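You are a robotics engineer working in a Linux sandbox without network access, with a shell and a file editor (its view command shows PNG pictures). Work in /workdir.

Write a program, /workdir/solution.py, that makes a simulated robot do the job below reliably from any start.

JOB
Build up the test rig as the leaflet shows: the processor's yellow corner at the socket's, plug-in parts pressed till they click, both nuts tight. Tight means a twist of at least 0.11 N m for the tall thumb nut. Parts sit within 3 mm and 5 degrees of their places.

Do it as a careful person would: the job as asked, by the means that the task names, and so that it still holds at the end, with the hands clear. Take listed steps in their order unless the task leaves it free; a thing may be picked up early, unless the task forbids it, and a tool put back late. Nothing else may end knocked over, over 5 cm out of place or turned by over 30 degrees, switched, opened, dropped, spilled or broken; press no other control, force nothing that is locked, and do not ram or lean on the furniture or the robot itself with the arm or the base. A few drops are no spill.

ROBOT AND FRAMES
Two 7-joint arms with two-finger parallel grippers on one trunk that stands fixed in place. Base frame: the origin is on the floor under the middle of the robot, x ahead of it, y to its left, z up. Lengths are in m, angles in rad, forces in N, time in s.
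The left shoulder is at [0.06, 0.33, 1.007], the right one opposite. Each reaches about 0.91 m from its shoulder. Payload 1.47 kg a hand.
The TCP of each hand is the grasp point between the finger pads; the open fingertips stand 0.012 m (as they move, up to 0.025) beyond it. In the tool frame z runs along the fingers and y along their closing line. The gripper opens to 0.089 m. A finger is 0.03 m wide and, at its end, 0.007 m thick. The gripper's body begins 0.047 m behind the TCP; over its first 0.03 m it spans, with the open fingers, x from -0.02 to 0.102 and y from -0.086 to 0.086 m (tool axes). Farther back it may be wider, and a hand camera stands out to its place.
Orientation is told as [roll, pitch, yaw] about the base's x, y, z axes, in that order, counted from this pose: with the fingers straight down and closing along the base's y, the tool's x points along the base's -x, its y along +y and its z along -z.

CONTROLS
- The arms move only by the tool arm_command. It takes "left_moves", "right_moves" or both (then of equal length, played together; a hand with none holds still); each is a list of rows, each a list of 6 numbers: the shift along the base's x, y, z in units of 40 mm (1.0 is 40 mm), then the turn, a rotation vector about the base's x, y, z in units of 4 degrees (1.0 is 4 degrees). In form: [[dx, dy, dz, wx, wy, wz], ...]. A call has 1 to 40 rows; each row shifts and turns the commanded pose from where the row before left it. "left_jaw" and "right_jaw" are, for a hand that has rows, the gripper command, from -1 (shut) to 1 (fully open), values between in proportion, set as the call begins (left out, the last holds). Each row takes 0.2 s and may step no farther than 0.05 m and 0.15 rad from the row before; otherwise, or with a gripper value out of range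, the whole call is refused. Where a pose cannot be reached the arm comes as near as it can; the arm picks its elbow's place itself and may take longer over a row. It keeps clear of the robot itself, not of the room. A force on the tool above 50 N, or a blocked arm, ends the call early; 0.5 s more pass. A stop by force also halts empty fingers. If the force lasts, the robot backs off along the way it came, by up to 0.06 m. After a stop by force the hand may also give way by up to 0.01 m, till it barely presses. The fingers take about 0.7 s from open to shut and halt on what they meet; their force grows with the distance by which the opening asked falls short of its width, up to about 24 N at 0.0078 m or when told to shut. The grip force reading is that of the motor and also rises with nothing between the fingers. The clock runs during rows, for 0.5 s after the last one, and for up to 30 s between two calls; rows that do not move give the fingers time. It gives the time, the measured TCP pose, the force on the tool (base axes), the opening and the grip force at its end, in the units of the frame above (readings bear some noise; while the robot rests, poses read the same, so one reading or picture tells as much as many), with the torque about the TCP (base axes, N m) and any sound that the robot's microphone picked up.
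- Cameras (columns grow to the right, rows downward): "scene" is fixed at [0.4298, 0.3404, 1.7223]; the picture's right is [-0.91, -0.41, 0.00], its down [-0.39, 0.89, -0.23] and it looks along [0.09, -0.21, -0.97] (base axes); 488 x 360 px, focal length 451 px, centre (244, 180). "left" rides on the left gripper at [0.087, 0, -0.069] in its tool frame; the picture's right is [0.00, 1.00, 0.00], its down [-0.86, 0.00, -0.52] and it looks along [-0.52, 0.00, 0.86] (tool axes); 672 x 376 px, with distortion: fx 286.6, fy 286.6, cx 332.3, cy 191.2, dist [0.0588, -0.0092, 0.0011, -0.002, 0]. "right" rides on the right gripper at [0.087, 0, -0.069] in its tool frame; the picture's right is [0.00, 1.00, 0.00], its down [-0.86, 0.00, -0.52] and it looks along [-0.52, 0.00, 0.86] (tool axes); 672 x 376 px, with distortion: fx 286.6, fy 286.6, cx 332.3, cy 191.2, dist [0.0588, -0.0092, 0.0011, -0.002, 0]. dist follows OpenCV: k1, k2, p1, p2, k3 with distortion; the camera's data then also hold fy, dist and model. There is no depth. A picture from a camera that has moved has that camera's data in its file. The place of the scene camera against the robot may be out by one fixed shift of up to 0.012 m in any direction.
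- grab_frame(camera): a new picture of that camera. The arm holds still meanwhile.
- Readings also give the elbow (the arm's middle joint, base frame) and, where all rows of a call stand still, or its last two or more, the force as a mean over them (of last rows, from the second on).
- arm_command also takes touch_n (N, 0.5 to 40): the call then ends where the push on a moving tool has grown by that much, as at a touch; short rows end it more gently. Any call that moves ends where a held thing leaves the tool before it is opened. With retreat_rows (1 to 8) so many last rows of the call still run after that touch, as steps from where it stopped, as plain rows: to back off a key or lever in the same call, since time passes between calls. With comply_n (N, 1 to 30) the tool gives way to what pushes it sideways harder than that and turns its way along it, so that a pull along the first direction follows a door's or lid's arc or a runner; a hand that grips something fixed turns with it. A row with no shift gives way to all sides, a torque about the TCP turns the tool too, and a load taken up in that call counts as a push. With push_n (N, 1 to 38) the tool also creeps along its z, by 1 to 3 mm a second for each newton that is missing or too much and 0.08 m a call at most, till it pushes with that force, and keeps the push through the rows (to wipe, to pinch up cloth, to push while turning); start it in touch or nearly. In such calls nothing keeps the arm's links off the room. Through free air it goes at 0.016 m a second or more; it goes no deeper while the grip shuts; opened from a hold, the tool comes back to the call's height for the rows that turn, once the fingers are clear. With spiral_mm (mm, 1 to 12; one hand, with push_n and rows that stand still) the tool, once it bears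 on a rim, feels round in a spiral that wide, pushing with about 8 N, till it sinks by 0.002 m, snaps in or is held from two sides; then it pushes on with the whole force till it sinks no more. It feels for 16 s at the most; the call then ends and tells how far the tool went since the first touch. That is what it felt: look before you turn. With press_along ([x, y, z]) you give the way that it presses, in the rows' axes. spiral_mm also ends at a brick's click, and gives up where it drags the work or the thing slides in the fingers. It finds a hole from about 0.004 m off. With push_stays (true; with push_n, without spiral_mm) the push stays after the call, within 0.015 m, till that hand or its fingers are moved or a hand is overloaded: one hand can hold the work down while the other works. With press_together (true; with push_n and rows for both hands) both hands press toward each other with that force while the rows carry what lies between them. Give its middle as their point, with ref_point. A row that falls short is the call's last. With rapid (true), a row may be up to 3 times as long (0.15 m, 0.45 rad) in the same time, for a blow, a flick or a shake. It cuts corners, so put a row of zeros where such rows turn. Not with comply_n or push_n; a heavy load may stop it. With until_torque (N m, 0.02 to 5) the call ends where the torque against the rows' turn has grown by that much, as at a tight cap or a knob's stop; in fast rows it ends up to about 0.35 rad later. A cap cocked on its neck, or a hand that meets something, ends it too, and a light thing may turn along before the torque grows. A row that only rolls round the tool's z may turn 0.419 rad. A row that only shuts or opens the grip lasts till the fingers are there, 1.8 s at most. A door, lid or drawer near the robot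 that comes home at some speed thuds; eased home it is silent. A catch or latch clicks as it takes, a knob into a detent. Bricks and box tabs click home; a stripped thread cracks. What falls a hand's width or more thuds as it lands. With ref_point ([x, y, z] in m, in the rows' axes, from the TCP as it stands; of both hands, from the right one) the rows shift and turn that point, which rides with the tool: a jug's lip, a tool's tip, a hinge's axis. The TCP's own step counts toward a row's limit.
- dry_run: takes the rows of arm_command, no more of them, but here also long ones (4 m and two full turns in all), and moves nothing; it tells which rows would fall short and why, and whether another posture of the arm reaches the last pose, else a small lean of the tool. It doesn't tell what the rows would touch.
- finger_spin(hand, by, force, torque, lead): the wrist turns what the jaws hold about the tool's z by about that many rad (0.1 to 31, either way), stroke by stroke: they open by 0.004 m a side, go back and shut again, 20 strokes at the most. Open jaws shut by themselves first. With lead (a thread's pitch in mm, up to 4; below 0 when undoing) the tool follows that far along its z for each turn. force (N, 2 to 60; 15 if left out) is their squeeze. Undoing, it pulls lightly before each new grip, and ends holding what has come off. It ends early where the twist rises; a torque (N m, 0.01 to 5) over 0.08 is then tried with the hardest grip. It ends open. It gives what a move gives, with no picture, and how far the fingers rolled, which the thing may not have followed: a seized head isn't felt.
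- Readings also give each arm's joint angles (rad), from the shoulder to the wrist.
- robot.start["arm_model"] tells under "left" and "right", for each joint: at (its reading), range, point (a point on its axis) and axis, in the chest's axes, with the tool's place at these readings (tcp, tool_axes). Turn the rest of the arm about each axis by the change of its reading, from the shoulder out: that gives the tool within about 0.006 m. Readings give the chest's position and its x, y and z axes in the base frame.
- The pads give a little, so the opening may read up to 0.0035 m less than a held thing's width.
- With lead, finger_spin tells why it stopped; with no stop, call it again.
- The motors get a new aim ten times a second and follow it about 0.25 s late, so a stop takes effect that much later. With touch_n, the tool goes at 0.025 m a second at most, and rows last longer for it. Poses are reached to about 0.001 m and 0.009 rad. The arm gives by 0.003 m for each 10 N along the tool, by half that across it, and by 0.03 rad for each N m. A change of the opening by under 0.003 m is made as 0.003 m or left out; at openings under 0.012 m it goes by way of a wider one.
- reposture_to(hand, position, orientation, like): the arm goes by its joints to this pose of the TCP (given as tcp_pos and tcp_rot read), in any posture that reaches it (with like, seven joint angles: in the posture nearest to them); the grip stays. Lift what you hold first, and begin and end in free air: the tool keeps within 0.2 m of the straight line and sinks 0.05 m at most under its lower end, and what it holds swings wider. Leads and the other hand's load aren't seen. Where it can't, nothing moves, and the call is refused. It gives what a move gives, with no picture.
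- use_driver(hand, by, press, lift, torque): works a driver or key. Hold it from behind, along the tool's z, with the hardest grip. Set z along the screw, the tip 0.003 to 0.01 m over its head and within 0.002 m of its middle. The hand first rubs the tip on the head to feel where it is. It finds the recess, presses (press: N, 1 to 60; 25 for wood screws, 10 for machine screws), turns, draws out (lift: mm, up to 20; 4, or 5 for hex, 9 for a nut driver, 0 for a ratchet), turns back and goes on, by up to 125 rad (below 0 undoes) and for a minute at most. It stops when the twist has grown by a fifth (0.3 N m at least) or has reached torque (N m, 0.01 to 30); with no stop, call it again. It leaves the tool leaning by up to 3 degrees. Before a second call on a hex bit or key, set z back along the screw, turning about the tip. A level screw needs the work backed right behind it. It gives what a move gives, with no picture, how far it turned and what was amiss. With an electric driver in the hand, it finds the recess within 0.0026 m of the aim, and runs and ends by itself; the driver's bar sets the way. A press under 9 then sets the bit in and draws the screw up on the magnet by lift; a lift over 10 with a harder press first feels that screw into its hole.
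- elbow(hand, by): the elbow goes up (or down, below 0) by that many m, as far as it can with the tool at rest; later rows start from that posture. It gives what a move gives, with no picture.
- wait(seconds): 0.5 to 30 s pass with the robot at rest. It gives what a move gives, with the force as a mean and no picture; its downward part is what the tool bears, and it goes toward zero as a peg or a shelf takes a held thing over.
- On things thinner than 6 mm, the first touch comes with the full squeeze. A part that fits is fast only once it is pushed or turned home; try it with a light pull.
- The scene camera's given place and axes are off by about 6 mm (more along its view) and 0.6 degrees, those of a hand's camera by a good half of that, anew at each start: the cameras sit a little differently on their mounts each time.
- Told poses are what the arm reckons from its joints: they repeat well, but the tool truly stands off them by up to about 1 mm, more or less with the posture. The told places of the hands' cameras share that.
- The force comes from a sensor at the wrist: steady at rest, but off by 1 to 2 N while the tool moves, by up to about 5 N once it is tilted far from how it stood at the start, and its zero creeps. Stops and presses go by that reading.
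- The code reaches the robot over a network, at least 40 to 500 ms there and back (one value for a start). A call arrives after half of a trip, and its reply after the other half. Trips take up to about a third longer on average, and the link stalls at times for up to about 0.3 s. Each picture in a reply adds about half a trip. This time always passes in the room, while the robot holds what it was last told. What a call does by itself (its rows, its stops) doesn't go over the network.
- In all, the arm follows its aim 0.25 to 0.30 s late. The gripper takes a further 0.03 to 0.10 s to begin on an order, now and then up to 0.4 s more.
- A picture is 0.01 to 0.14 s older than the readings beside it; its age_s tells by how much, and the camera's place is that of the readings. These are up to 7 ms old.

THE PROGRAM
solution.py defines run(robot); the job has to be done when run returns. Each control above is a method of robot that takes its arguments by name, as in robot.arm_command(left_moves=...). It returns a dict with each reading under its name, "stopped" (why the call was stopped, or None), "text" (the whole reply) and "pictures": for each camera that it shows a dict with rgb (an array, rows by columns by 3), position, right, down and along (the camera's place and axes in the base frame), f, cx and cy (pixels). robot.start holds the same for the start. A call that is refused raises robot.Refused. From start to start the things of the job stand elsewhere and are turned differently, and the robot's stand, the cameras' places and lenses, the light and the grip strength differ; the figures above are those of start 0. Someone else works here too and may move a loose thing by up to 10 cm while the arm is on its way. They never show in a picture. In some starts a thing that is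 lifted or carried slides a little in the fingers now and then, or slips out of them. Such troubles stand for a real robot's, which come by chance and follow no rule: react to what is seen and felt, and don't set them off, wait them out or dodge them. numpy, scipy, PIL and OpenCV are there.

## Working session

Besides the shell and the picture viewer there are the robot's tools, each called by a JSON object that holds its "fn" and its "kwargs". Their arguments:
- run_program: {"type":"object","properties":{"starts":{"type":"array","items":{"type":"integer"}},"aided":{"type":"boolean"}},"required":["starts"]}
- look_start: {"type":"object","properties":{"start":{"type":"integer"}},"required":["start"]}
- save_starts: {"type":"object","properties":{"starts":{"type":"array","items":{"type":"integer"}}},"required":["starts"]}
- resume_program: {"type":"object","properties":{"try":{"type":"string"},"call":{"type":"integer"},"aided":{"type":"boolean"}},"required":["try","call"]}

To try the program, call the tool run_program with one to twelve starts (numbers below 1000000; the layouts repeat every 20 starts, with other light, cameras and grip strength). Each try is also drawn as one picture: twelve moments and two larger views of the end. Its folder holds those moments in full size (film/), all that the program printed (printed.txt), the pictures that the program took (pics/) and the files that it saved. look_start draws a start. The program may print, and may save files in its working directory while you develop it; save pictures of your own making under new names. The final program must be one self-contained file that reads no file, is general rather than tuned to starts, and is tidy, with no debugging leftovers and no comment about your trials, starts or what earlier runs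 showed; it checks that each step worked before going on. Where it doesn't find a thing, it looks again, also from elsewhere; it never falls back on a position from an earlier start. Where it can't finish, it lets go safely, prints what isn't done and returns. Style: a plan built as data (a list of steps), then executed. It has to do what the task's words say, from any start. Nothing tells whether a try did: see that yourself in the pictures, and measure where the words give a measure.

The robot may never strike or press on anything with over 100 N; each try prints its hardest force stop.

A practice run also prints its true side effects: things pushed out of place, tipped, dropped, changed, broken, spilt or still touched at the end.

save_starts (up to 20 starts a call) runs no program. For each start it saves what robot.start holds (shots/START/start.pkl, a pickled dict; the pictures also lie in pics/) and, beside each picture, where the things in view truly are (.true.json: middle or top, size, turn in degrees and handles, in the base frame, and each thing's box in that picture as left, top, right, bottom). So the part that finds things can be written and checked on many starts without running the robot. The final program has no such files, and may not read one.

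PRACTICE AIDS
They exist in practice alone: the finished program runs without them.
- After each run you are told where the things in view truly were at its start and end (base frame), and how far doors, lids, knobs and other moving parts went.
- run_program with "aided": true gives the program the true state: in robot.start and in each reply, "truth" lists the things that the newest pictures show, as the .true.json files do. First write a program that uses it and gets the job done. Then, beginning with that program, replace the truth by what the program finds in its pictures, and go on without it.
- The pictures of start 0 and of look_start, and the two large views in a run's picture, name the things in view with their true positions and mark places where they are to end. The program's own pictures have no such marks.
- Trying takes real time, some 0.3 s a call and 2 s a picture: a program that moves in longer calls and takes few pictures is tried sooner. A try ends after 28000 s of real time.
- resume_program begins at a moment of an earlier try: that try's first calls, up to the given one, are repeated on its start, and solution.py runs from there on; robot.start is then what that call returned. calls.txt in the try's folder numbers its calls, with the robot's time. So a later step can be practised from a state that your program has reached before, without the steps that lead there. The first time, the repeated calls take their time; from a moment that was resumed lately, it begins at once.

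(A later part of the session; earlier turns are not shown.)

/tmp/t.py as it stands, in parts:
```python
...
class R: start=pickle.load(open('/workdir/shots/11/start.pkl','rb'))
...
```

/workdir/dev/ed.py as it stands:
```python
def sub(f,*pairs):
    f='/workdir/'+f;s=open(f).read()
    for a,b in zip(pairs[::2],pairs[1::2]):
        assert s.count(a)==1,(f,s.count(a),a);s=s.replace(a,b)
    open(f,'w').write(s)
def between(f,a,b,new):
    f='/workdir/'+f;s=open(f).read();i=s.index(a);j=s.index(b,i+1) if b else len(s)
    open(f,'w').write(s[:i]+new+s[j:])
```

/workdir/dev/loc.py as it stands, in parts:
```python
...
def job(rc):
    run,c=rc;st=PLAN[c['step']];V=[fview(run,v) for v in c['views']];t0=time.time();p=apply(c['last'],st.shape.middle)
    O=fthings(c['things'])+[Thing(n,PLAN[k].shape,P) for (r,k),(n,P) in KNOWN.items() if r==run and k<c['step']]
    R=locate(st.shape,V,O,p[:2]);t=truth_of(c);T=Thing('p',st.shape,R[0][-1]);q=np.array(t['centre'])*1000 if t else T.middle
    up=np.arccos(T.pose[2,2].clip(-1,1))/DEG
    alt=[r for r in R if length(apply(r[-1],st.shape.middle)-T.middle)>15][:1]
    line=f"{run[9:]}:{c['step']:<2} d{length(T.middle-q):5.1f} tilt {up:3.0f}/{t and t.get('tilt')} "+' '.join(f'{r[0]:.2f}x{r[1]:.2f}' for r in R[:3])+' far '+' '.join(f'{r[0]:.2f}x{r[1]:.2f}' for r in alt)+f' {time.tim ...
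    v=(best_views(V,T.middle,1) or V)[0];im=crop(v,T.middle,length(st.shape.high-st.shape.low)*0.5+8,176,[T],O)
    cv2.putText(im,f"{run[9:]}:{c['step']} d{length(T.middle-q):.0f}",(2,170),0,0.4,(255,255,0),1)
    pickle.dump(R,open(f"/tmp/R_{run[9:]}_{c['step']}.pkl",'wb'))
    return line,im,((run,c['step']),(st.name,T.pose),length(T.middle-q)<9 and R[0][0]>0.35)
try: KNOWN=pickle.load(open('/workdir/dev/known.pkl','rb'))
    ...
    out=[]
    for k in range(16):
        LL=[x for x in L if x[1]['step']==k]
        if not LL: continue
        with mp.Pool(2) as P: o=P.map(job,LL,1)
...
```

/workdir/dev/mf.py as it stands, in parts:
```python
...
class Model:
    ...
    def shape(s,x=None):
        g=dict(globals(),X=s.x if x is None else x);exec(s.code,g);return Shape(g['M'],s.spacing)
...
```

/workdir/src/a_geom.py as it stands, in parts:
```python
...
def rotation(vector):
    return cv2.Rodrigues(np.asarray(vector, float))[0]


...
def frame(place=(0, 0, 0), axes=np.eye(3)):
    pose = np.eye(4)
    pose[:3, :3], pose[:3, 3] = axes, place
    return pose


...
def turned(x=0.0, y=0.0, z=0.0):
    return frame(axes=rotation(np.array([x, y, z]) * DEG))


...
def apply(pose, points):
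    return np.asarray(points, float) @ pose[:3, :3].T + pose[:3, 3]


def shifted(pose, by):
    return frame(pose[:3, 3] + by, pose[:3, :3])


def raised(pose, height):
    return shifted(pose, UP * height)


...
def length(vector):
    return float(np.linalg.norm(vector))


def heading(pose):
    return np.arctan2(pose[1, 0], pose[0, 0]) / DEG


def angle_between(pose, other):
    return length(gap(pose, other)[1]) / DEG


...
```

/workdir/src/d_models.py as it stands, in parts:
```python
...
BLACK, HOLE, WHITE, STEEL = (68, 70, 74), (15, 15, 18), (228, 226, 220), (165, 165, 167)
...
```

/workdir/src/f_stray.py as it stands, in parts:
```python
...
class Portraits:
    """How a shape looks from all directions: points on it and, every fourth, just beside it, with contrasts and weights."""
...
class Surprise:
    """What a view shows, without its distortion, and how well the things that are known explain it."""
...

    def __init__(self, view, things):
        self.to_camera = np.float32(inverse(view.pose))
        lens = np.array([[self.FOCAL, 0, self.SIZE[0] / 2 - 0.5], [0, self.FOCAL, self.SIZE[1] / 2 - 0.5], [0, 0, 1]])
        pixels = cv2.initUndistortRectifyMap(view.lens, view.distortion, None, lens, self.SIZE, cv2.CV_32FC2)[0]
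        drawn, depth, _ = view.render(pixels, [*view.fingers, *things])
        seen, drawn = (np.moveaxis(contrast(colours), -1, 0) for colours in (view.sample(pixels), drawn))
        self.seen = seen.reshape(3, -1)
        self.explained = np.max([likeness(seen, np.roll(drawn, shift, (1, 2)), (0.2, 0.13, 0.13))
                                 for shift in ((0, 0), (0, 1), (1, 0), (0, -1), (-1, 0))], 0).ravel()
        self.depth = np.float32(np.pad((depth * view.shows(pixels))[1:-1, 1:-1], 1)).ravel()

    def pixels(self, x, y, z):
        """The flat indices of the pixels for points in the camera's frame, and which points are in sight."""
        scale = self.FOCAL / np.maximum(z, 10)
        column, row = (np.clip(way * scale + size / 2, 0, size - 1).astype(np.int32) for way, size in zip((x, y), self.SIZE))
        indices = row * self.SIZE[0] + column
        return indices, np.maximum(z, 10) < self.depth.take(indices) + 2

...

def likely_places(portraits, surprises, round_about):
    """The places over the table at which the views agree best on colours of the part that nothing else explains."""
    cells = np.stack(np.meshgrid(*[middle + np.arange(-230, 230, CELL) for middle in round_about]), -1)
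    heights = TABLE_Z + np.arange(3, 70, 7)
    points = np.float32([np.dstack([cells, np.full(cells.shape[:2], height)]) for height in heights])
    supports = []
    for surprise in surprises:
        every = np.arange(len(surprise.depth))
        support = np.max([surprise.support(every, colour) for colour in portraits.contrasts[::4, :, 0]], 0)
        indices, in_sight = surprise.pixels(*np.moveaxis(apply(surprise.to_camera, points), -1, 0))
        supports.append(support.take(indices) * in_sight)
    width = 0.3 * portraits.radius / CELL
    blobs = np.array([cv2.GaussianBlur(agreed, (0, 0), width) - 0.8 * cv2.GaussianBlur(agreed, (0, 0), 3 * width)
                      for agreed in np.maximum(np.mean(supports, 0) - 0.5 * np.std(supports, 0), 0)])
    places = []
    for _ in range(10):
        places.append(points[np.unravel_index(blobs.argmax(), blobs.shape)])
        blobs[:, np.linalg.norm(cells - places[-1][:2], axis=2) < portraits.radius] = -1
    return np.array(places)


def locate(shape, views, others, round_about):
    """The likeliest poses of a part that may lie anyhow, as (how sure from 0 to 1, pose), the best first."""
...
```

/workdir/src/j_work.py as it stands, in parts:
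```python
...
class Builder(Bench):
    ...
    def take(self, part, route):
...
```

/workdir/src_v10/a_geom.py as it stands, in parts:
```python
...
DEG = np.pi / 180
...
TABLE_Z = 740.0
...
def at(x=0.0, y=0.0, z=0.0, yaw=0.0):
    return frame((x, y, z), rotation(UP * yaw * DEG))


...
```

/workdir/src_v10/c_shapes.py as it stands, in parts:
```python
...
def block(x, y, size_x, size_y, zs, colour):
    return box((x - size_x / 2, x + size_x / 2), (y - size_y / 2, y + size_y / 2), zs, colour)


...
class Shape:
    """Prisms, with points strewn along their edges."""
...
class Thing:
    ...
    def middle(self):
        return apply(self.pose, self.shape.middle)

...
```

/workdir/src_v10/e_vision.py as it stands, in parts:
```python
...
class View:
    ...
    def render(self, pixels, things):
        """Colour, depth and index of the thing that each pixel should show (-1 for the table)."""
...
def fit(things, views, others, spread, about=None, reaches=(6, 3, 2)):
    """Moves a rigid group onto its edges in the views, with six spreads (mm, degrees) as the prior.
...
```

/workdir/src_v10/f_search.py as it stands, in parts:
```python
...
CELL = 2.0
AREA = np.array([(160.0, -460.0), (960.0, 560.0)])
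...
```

View /workdir/v/o.png

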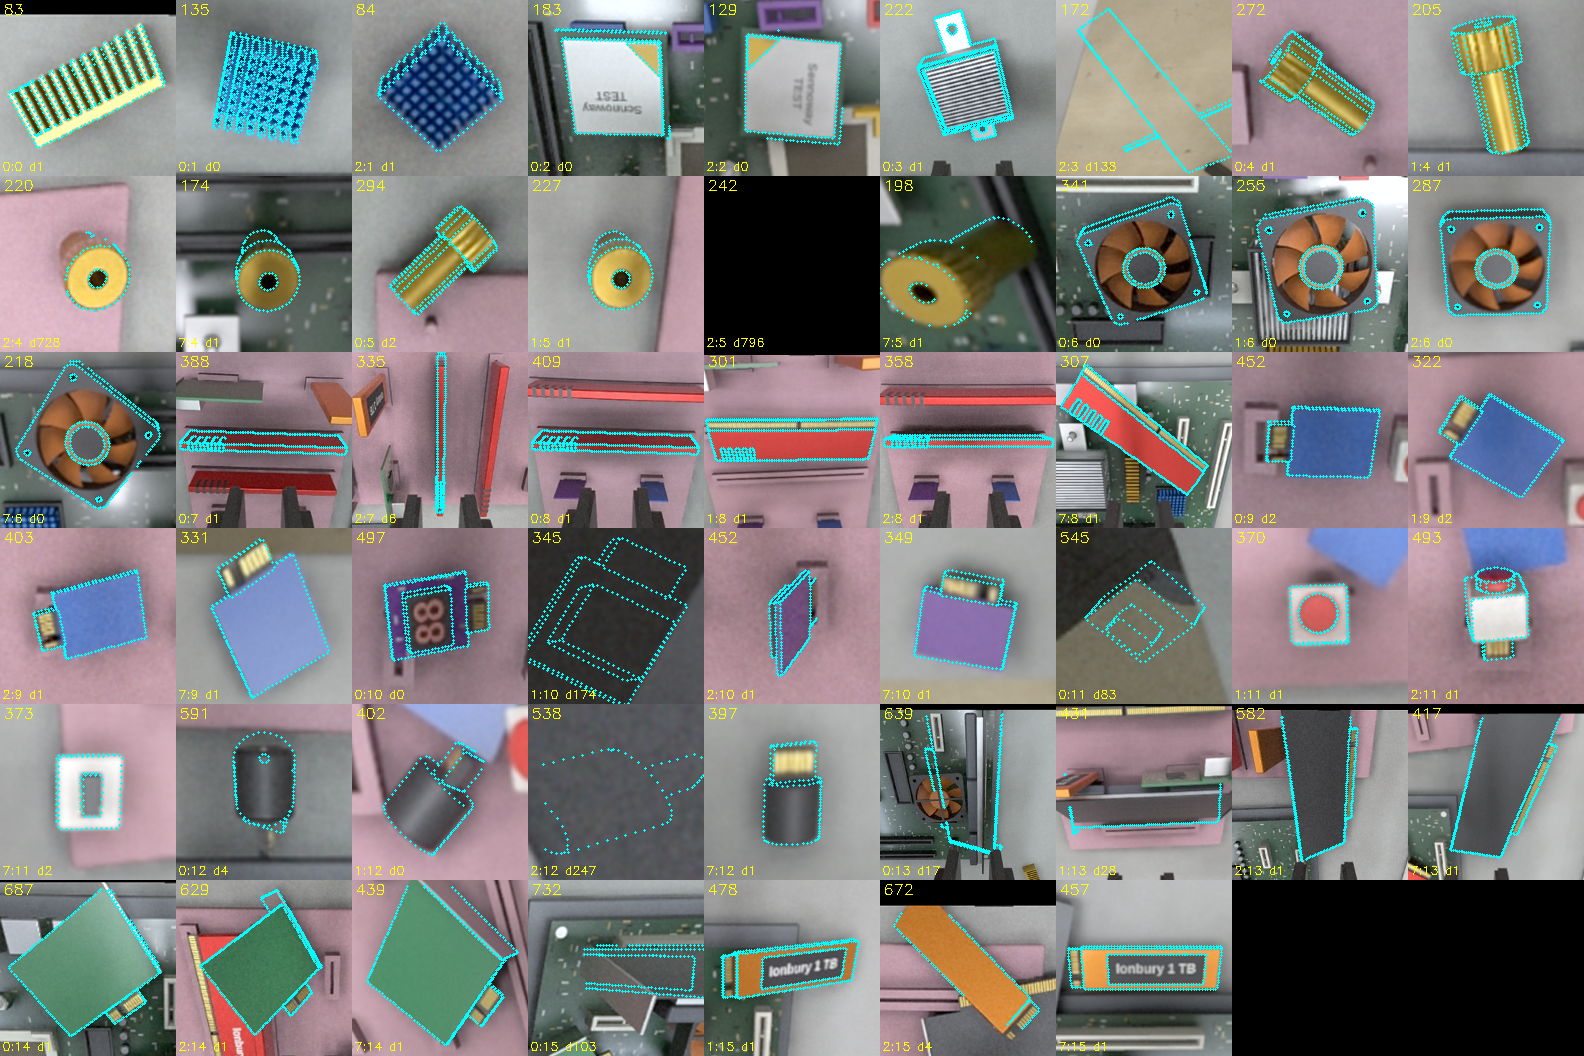

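```bash
cd /workdir && cat > dev/x.py <<'E'
from ed import *
between('src/f_stray.py','def likely_places',None,'''def likely_places(portraits, surprises, round_about, corner):
    """The places over the table at which the views agree best on colours of the part that nothing else explains."""
    cells = np.stack(np.meshgrid(*[middle + np.arange(-230, 230, CELL) for middle in round_about]), -1)
    points = np.float32([np.dstack([cells, np.full(cells.shape[:2], TABLE_Z + height)]) for height in range(3, 70, 7)])
    supports = []
    for surprise in surprises:
        every = np.arange(len(surprise.depth))
        support = np.max([surprise.support(every, colour) for colour in portraits.contrasts[::4, :, 0]], 0)
        indices, in_sight = surprise.pixels(*np.moveaxis(apply(surprise.to_camera, points), -1, 0))
        supports.append(support.take(indices) * in_sight)
    width = 0.25 * portraits.radius / CELL
    blobs = np.array([cv2.GaussianBlur(agreed, (0, 0), width) - 0.8 * cv2.GaussianBlur(agreed, (0, 0), 3 * width)
                      for agreed in np.maximum(np.mean(supports, 0) - 0.5 * np.std(supports, 0), 0)])
    blobs *= (cells > corner).all(-1) / (1 + (np.linalg.norm(cells - round_about, axis=2) / 150) ** 2)
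    places = []
    for _ in range(10):
        places.append(points[np.unravel_index(blobs.argmax(), blobs.shape)])
        blobs[:, np.linalg.norm(cells - places[-1][:2], axis=2) < 0.8 * portraits.radius] = -1
    return places


def distinct(poses, count):
    """The first poses that differ from all before them."""
    chosen = []
    for pose in poses:
        if all(length(pose[:3, 3] - other[:3, 3]) > 6 or (pose[:3, :3] * other[:3, :3]).sum() < 2.8 for other in chosen):
            chosen.append(pose)
            if len(chosen) == count:
                break
    return chosen


class Locator:
    """Finds a part that may lie anyhow, among known things, in some views. It moves frames at the part's middle."""

    TURNS = [at(), turned(x=180), turned(y=180), *[at(yaw=yaw) for yaw in (45, 90, 135, 180, 270)]]
    FACES = [at(), turned(x=180), turned(x=90), turned(x=-90), turned(y=90), turned(y=-90)]

    def __init__(self, shape, views, others, corner):
        self.shape, self.views, self.others, self.corner = shape, views, others, corner
        self.chance = np.random.default_rng(0)
        self.portraits = Portraits(shape, self.chance)
        self.surprises = [Surprise(view, others, corner) for view in views]

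    def gains(self, poses, count):
        return np.mean([surprise.gain(self.portraits, poses[:, :3, 3], poses[:, :3, :3], count)
                        for surprise in self.surprises], 0)

    def improve(self, poses, spreads, count=Portraits.COUNT, tries=20):
        """Takes the best of some random steps from each pose, again and again; returns the best pose first."""
        for spread in spreads:
            steps = spread * self.chance.normal(size=(len(poses), tries, 6)) * self.chance.uniform(0.2, 1, (len(poses), tries, 6))
            steps[:, 0] = 0
            near = np.repeat(poses, tries, 0)
            near[:, :3, 3] += steps[..., :3].reshape(-1, 3) * (4 + 0.3 * self.portraits.radius)
            near[:, :3, :3] = Rotation.from_rotvec(steps[..., 3:].reshape(-1, 3)).as_matrix() @ near[:, :3, :3]
            gains = self.gains(near, count).reshape(-1, tries)
            poses = near[gains.argmax(1) + tries * np.arange(len(poses))]
        return poses[np.argsort(-gains.max(1))]

    def fitted(self, pose):
        """How strongly edges and colours speak for the nearest pose that fits, how well its edges match, and that pose."""
        part = Thing("part", self.shape, pose @ at(*-self.shape.middle))
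        seen = fit([part], self.views, self.others, (3, 3, 3, 8, 8, 8), reaches=(6, 3, 2))
        pose = seen.motion @ pose
        gain = self.gains(pose[None], Portraits.COUNT)[0]
        return seen.quality, seen.count, gain, pose

    def find(self, last_pose):
        last = last_pose @ at(*self.shape.middle)
        lying = [at(*place, yaw) @ face for place in likely_places(self.portraits, self.surprises, last[:2, 3], self.corner)
                 for face in self.FACES for yaw in range(0, 360, 45)]
        fallen = [raised(last, TABLE_Z + height - last[2, 3]) for height in range(5, 75, 5)]
        lying = self.improve(np.array(lying), (0.6, 0.6, 0.5, 0.4, 0.3, 0.2), 60)
        lying = self.improve(np.array(distinct(lying, 40)), np.geomspace(0.4, 0.06, 10))
        fallen = self.improve(np.array(fallen), np.geomspace(0.2, 0.05, 8))
        results = [self.fitted(pose) for pose in distinct(lying, 7) + distinct(fallen, 2)]
        best = max(results, key=score)[-1]
        turned_over = self.improve(best @ self.TURNS[1:], np.geomspace(0.2, 0.04, 10))
        results += [self.fitted(pose) for pose in turned_over]
        return [(*result[:-1], result[-1] @ at(*-self.shape.middle)) for result in sorted(results, key=score, reverse=True)]


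def score(result):
    quality, count, gain, _ = result
    return (quality - 0.4) * count * max(gain, 1)


''')
sub('src/f_stray.py','def __init__(self, view, things):','def __init__(self, view, things, corner):',
'''        self.depth = np.float32(np.pad(''','''        floor = [block(*(corner + 15 - way), *(2 * np.abs(way) + (way == 0) * 4000), (TABLE_Z - 1, TABLE_Z), HOLE) for way in np.eye(2) * 500]
        self.explained[view.render(pixels, [Thing("floor", Shape(floor, 500), at())])[2].ravel() == 0] += 0.5
        self.explained = np.minimum(self.explained, 1)
        self.depth = np.float32(np.pad(''')
sub('dev/loc.py','R=locate(st.shape,V,O,p[:2])',"R=Locator(st.shape,V,O,O[0].middle[:2]-(225,310)).find(c['last'])",
"' '.join(f'{r[0]:.2f}x{r[1]:.2f}' for r in R[:3])+' far '+' '.join(f'{r[0]:.2f}x{r[1]:.2f}' for r in alt)","' '.join(f'{r[0]:.2f}/{r[1]}/{r[2]:.0f}' for r in R[:2])+' far '+' '.join(f'{r[0]:.2f}/{r[1]}/{r[2]:.0f}' for r in alt)",
"R[0][0]>0.35","R[0][0]>0.5")
E
cd dev && python x.py && time python loc.py 2:1 2:3 2:7 0:9 1:10 7:10 0:11 0:12 2:12 0:13 1:13 7:13 0:15 2:15 7:15 7:14 1:12 7:5
```

```text
2:1  d  0.5 tilt   0/0 0.84/2752/352 0.84/2758/350 far  39s
2:3  d  0.5 tilt   0/0 0.91/2853/1002 0.91/2855/933 far 0.50/2177/428 39s
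7:5  d  1.1 tilt   2/0 0.81/344/23 0.82/304/23 far 0.47/32/6 17s
2:7  d  1.2 tilt   1/0 0.96/1192/794 0.94/1087/819 far 0.60/563/451 22s
0:9  d  1.7 tilt  95/98 0.78/484/355 0.78/485/356 far 0.26/253/36 14s
1:10 d  0.7 tilt  89/90 0.81/814/138 0.81/814/138 far 0.33/346/-94 9s
7:10 d  0.8 tilt  90/90 0.81/437/258 0.81/437/257 far 0.14/307/38 12s
0:11 d118.1 tilt 126/90 0.57/257/23 0.51/227/16 far 0.00/0/0 11s
0:12 d  3.8 tilt  46/90 0.76/394/138 0.76/385/140 far 0.22/250/38 11s
1:12 d  0.9 tilt  89/90 0.78/373/121 0.78/374/117 far 0.00/0/-6 10s
2:12 d  6.9 tilt   1/180 0.77/290/129 0.76/284/133 far 0.53/168/-80 11s
0:13 d 29.0 tilt   0/0 0.58/2077/1282 0.39/890/1781 far 0.39/890/1781 22s
1:13 d  0.7 tilt  38/38 0.65/1219/3730 0.64/1221/3730 far 0.45/1075/3284 19s
7:13 d  1.1 tilt  82/84 0.60/1255/4507 0.60/1256/4506 far 0.37/1189/4208 18s
7:14 d  1.4 tilt  95/97 0.65/839/1015 0.65/823/1018 far 0.22/576/-198 10s
0:15 d  0.9 tilt   2/3 0.95/462/166 0.94/462/166 far 0.29/590/-80 11s
2:15 d  2.4 tilt 107/107 0.91/608/832 0.91/609/829 far 0.11/199/-17 11s
7:15 d  1.5 tilt  90/90 0.96/1350/824 0.96/1349/824 far 0.57/697/283 14s
real	4m15.257s
user	4m40.995s
sys	0m6.879s
```

View /workdir/v/o.png

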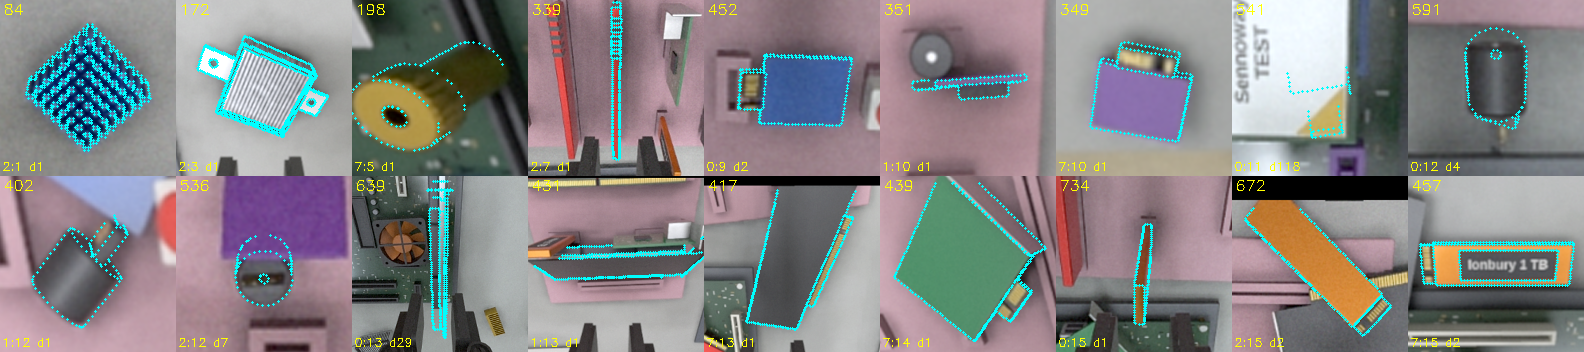

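```bash
cd /workdir && cat > dev/x.py <<'E'
from ed import *
between('src/f_stray.py','    def fitted(self',None,'''    def rest_heights(self, poses):
        """How high the part's middle would be if it were lowered from each pose onto what is known."""
        points = self.surface @ poses[:, :3, :3].transpose(0, 2, 1)
        cells = np.clip(points[..., :2] + poses[:, None, :2, 3] - AREA[0], 0, np.array(self.relief.shape) - 1).astype(int)
        return (self.relief[cells[..., 0], cells[..., 1]] - points[..., 2]).max(1)

    def toppled(self, pose, steps):
        """The pose after the part has been let tip, by some steps of 3 degrees, as long as that lowers it."""
        tips = [np.eye(3), *[rotation(3 * DEG * np.array([np.cos(way), np.sin(way), 0])) for way in np.arange(16) * np.pi / 8]]
        for _ in range(steps):
            near = np.array([frame(pose[:3, 3], tip @ pose[:3, :3]) for tip in tips])
            heights = self.rest_heights(near)
            pose = raised(near[heights.argmin()], heights.min() - pose[2, 3])
        return pose

    def fitted(self, pose):
        """The nearest pose that fits the edges, with how strongly edges, colours and gravity speak for it."""
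        part = Thing("part", self.shape, pose @ at(*-self.shape.middle))
        seen = fit([part], self.views, self.others, (3, 3, 3, 8, 8, 8), reaches=(6, 3, 2))
        pose = seen.motion @ pose
        unrest = max(abs(pose[2, 3] - self.toppled(pose, steps)[2, 3]) for steps in (1, 6))
        score = (seen.quality - 0.4) * seen.count * max(self.gains(pose[None], Portraits.COUNT)[0], 1)
        return Sighting(score * np.clip(1.3 - 0.3 * unrest, 0.3, 1), seen.quality, pose)

    def find(self, last_pose):
        last = last_pose @ at(*self.shape.middle)
        lying = [at(*place, yaw) @ face for place in likely_places(self.portraits, self.surprises, last[:2, 3], self.corner)
                 for face in self.FACES for yaw in range(0, 360, 45)]
        fallen = [raised(last, TABLE_Z + height - last[2, 3]) for height in range(5, 75, 5)]
        lying = self.improve(np.array(lying), (0.6, 0.6, 0.5, 0.4, 0.3, 0.2), 60)
        lying = self.improve(np.array(distinct(lying, 40)), np.geomspace(0.4, 0.06, 10))
        fallen = self.improve(np.array(fallen), np.geomspace(0.2, 0.05, 8))
        found = [self.fitted(pose) for pose in distinct(lying, 7) + distinct(fallen, 2)]
        best = max(found).pose
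        found += [self.fitted(self.toppled(shifted(at(yaw=heading(best @ turned(x=45, y=45)) + yaw) @ face, best[:3, 3]), 1))
                  for face in self.FACES[:0] for yaw in (0,)]
        found += [self.fitted(self.toppled(pose, 20)) for pose in distinct([seen.pose for seen in sorted(found)[::-1]], 3)]
        found += [self.fitted(pose) for pose in self.improve(max(found).pose @ self.TURNS[1:], np.geomspace(0.2, 0.04, 10))]
        return [(seen.quality, 0, seen.score, seen.pose @ at(*-self.shape.middle)) for seen in sorted(found)[::-1]]


''')
sub('src/f_stray.py','''class Locator:''','''def relief(things):
    """The height of the table and of what stands on it, in cells of 1 mm."""
    heights = np.full(np.int32(AREA[1] - AREA[0]), TABLE_Z, np.float32)
    for corners in sorted((apply(thing.pose, prism.corners) for thing in things for prism in thing.shape.prisms),
                          key=lambda corners: corners[:, 2].max()):
        cv2.fillConvexPoly(heights, cv2.convexHull(np.int32(corners[:, 1::-1] - AREA[0, ::-1])), corners[:, 2].max())
    return heights


@dataclass(order=True)
class Sighting:
    score: float
    quality: float
    pose: np.ndarray = field(compare=False)


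class Locator:''','''        self.surprises = [Surprise(view, others, corner) for view in views]
''','''        self.surprises = [Surprise(view, others, corner) for view in views]
        self.relief = relief(others)
        self.surface = np.vstack([shape.vertices - shape.middle, *self.portraits.points[:, :, :48:4].swapaxes(1, 2)])
''','''        best = max(found).pose
        found += [self.fitted(self.toppled(shifted(at(yaw=heading(best @ turned(x=45, y=45)) + yaw) @ face, best[:3, 3]), 1))
                  for face in self.FACES[:0] for yaw in (0,)]
''','')
sub('dev/loc.py',"f'{r[0]:.2f}/{r[1]}/{r[2]:.0f}' for r in R[:2])","f'{r[0]:.2f}/{r[2]/1000:.1f}' for r in R[:1]+[r for r in R if angle_between(r[-1],T.pose)>30][:1])","f'{r[0]:.2f}/{r[1]}/{r[2]:.0f}' for r in alt","f'{r[0]:.2f}/{r[2]/1000:.1f}' for r in alt",
'''    for k in range(16):
        LL=[x for x in L if x[1]['step']==k]
''','''    for k in range(1):
        LL=sorted(L,key=lambda x:x[1]['step'])
''')
E
cd dev && python x.py && time python loc.py :11 :12 :10 :9 :15 :4 :5 :2
```

```text
0:2  d  0.3 tilt   2/2 0.83/324.8 0.67/217.3 far 0.00/-0.0 19s
2:2  d  0.5 tilt  15/16 0.79/317.3 0.65/180.9 far 0.59/0.0 21s
0:4  d  1.5 tilt  84/84 0.80/26.3 0.80/26.2 far 0.16/-0.0 14s
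1:4  d  1.3 tilt  83/84 0.92/28.4 0.91/28.0 far 0.00/-0.0 9s
2:4  d728.3 tilt   1/0 0.89/3.6 0.90/3.5 far 0.00/-0.0 10s
7:4  d  1.3 tilt   1/0 0.70/29.6 0.70/27.9 far 0.42/0.0 12s
0:5  d  1.6 tilt 105/104 0.83/93.7 0.82/93.3 far 0.46/0.5 8s
1:5  d  1.5 tilt   0/0 0.93/70.6 0.94/67.9 far 0.10/-0.1 12s
2:5  d852.3 tilt  33/0 0.96/0.0 0.95/0.0 far 0.88/0.0 5s
7:5  d  1.1 tilt   2/0 0.81/1.0 0.82/0.9 far 0.47/0.0 7s
0:9  d  1.7 tilt  95/98 0.78/65.3 0.85/18.9 far 0.26/-0.4 4s
1:9  d  1.7 tilt  91/90 0.88/172.4 0.80/35.0 far 0.15/-0.0 7s
2:9  d  0.6 tilt 100/99 0.88/121.1 0.78/53.5 far  6s
7:9  d  1.4 tilt  91/90 0.82/116.7 0.71/76.2 far 0.00/-0.0 9s
0:10 d  0.3 tilt  74/75 0.81/78.1 0.65/23.9 far  8s
1:10 d  0.7 tilt  89/90 0.81/45.6 0.65/21.9 far 0.33/-0.0 6s
2:10 d  0.7 tilt  20/19 0.88/58.3 0.64/8.4 far 0.14/-2.2 7s
7:10 d  0.8 tilt  90/90 0.81/46.6 0.75/26.8 far 0.14/-0.9 8s
0:11 d118.1 tilt 126/90 0.57/0.3 0.51/0.1 far 0.00/-0.0 6s
1:11 d  1.1 tilt  30/28 0.88/44.3 0.88/41.7 far  6s
2:11 d  0.8 tilt  83/88 0.82/16.8 0.82/15.6 far  10s
7:11 d  1.7 tilt 179/180 0.80/24.6 0.80/24.1 far 0.00/-0.0 5s
0:12 d  3.8 tilt  46/90 0.76/5.8 0.76/5.8 far 0.22/-0.5 9s
1:12 d  0.9 tilt  87/90 0.75/14.3 0.74/13.9 far 0.00/-0.0 6s
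2:12 d  1.3 tilt 179/180 0.57/6.4 0.57/5.7 far 0.53/0.0 6s
7:12 d  1.4 tilt  86/90 0.90/42.8 0.90/40.5 far 0.43/0.0 5s
0:15 d  0.9 tilt   2/3 0.95/12.6 0.81/12.5 far 0.29/-0.0 8s
1:15 d  0.5 tilt 115/114 0.95/523.2 0.80/297.1 far 0.03/-0.1 8s
2:15 d  2.4 tilt 107/107 0.91/77.2 0.90/72.2 far 0.11/-0.0 5s
7:15 d  6.9 tilt  90/90 0.80/311.5 0.97/190.8 far 0.57/9.8 6s
real	2m11.730s
user	4m2.164s
sys	0m3.812s
```

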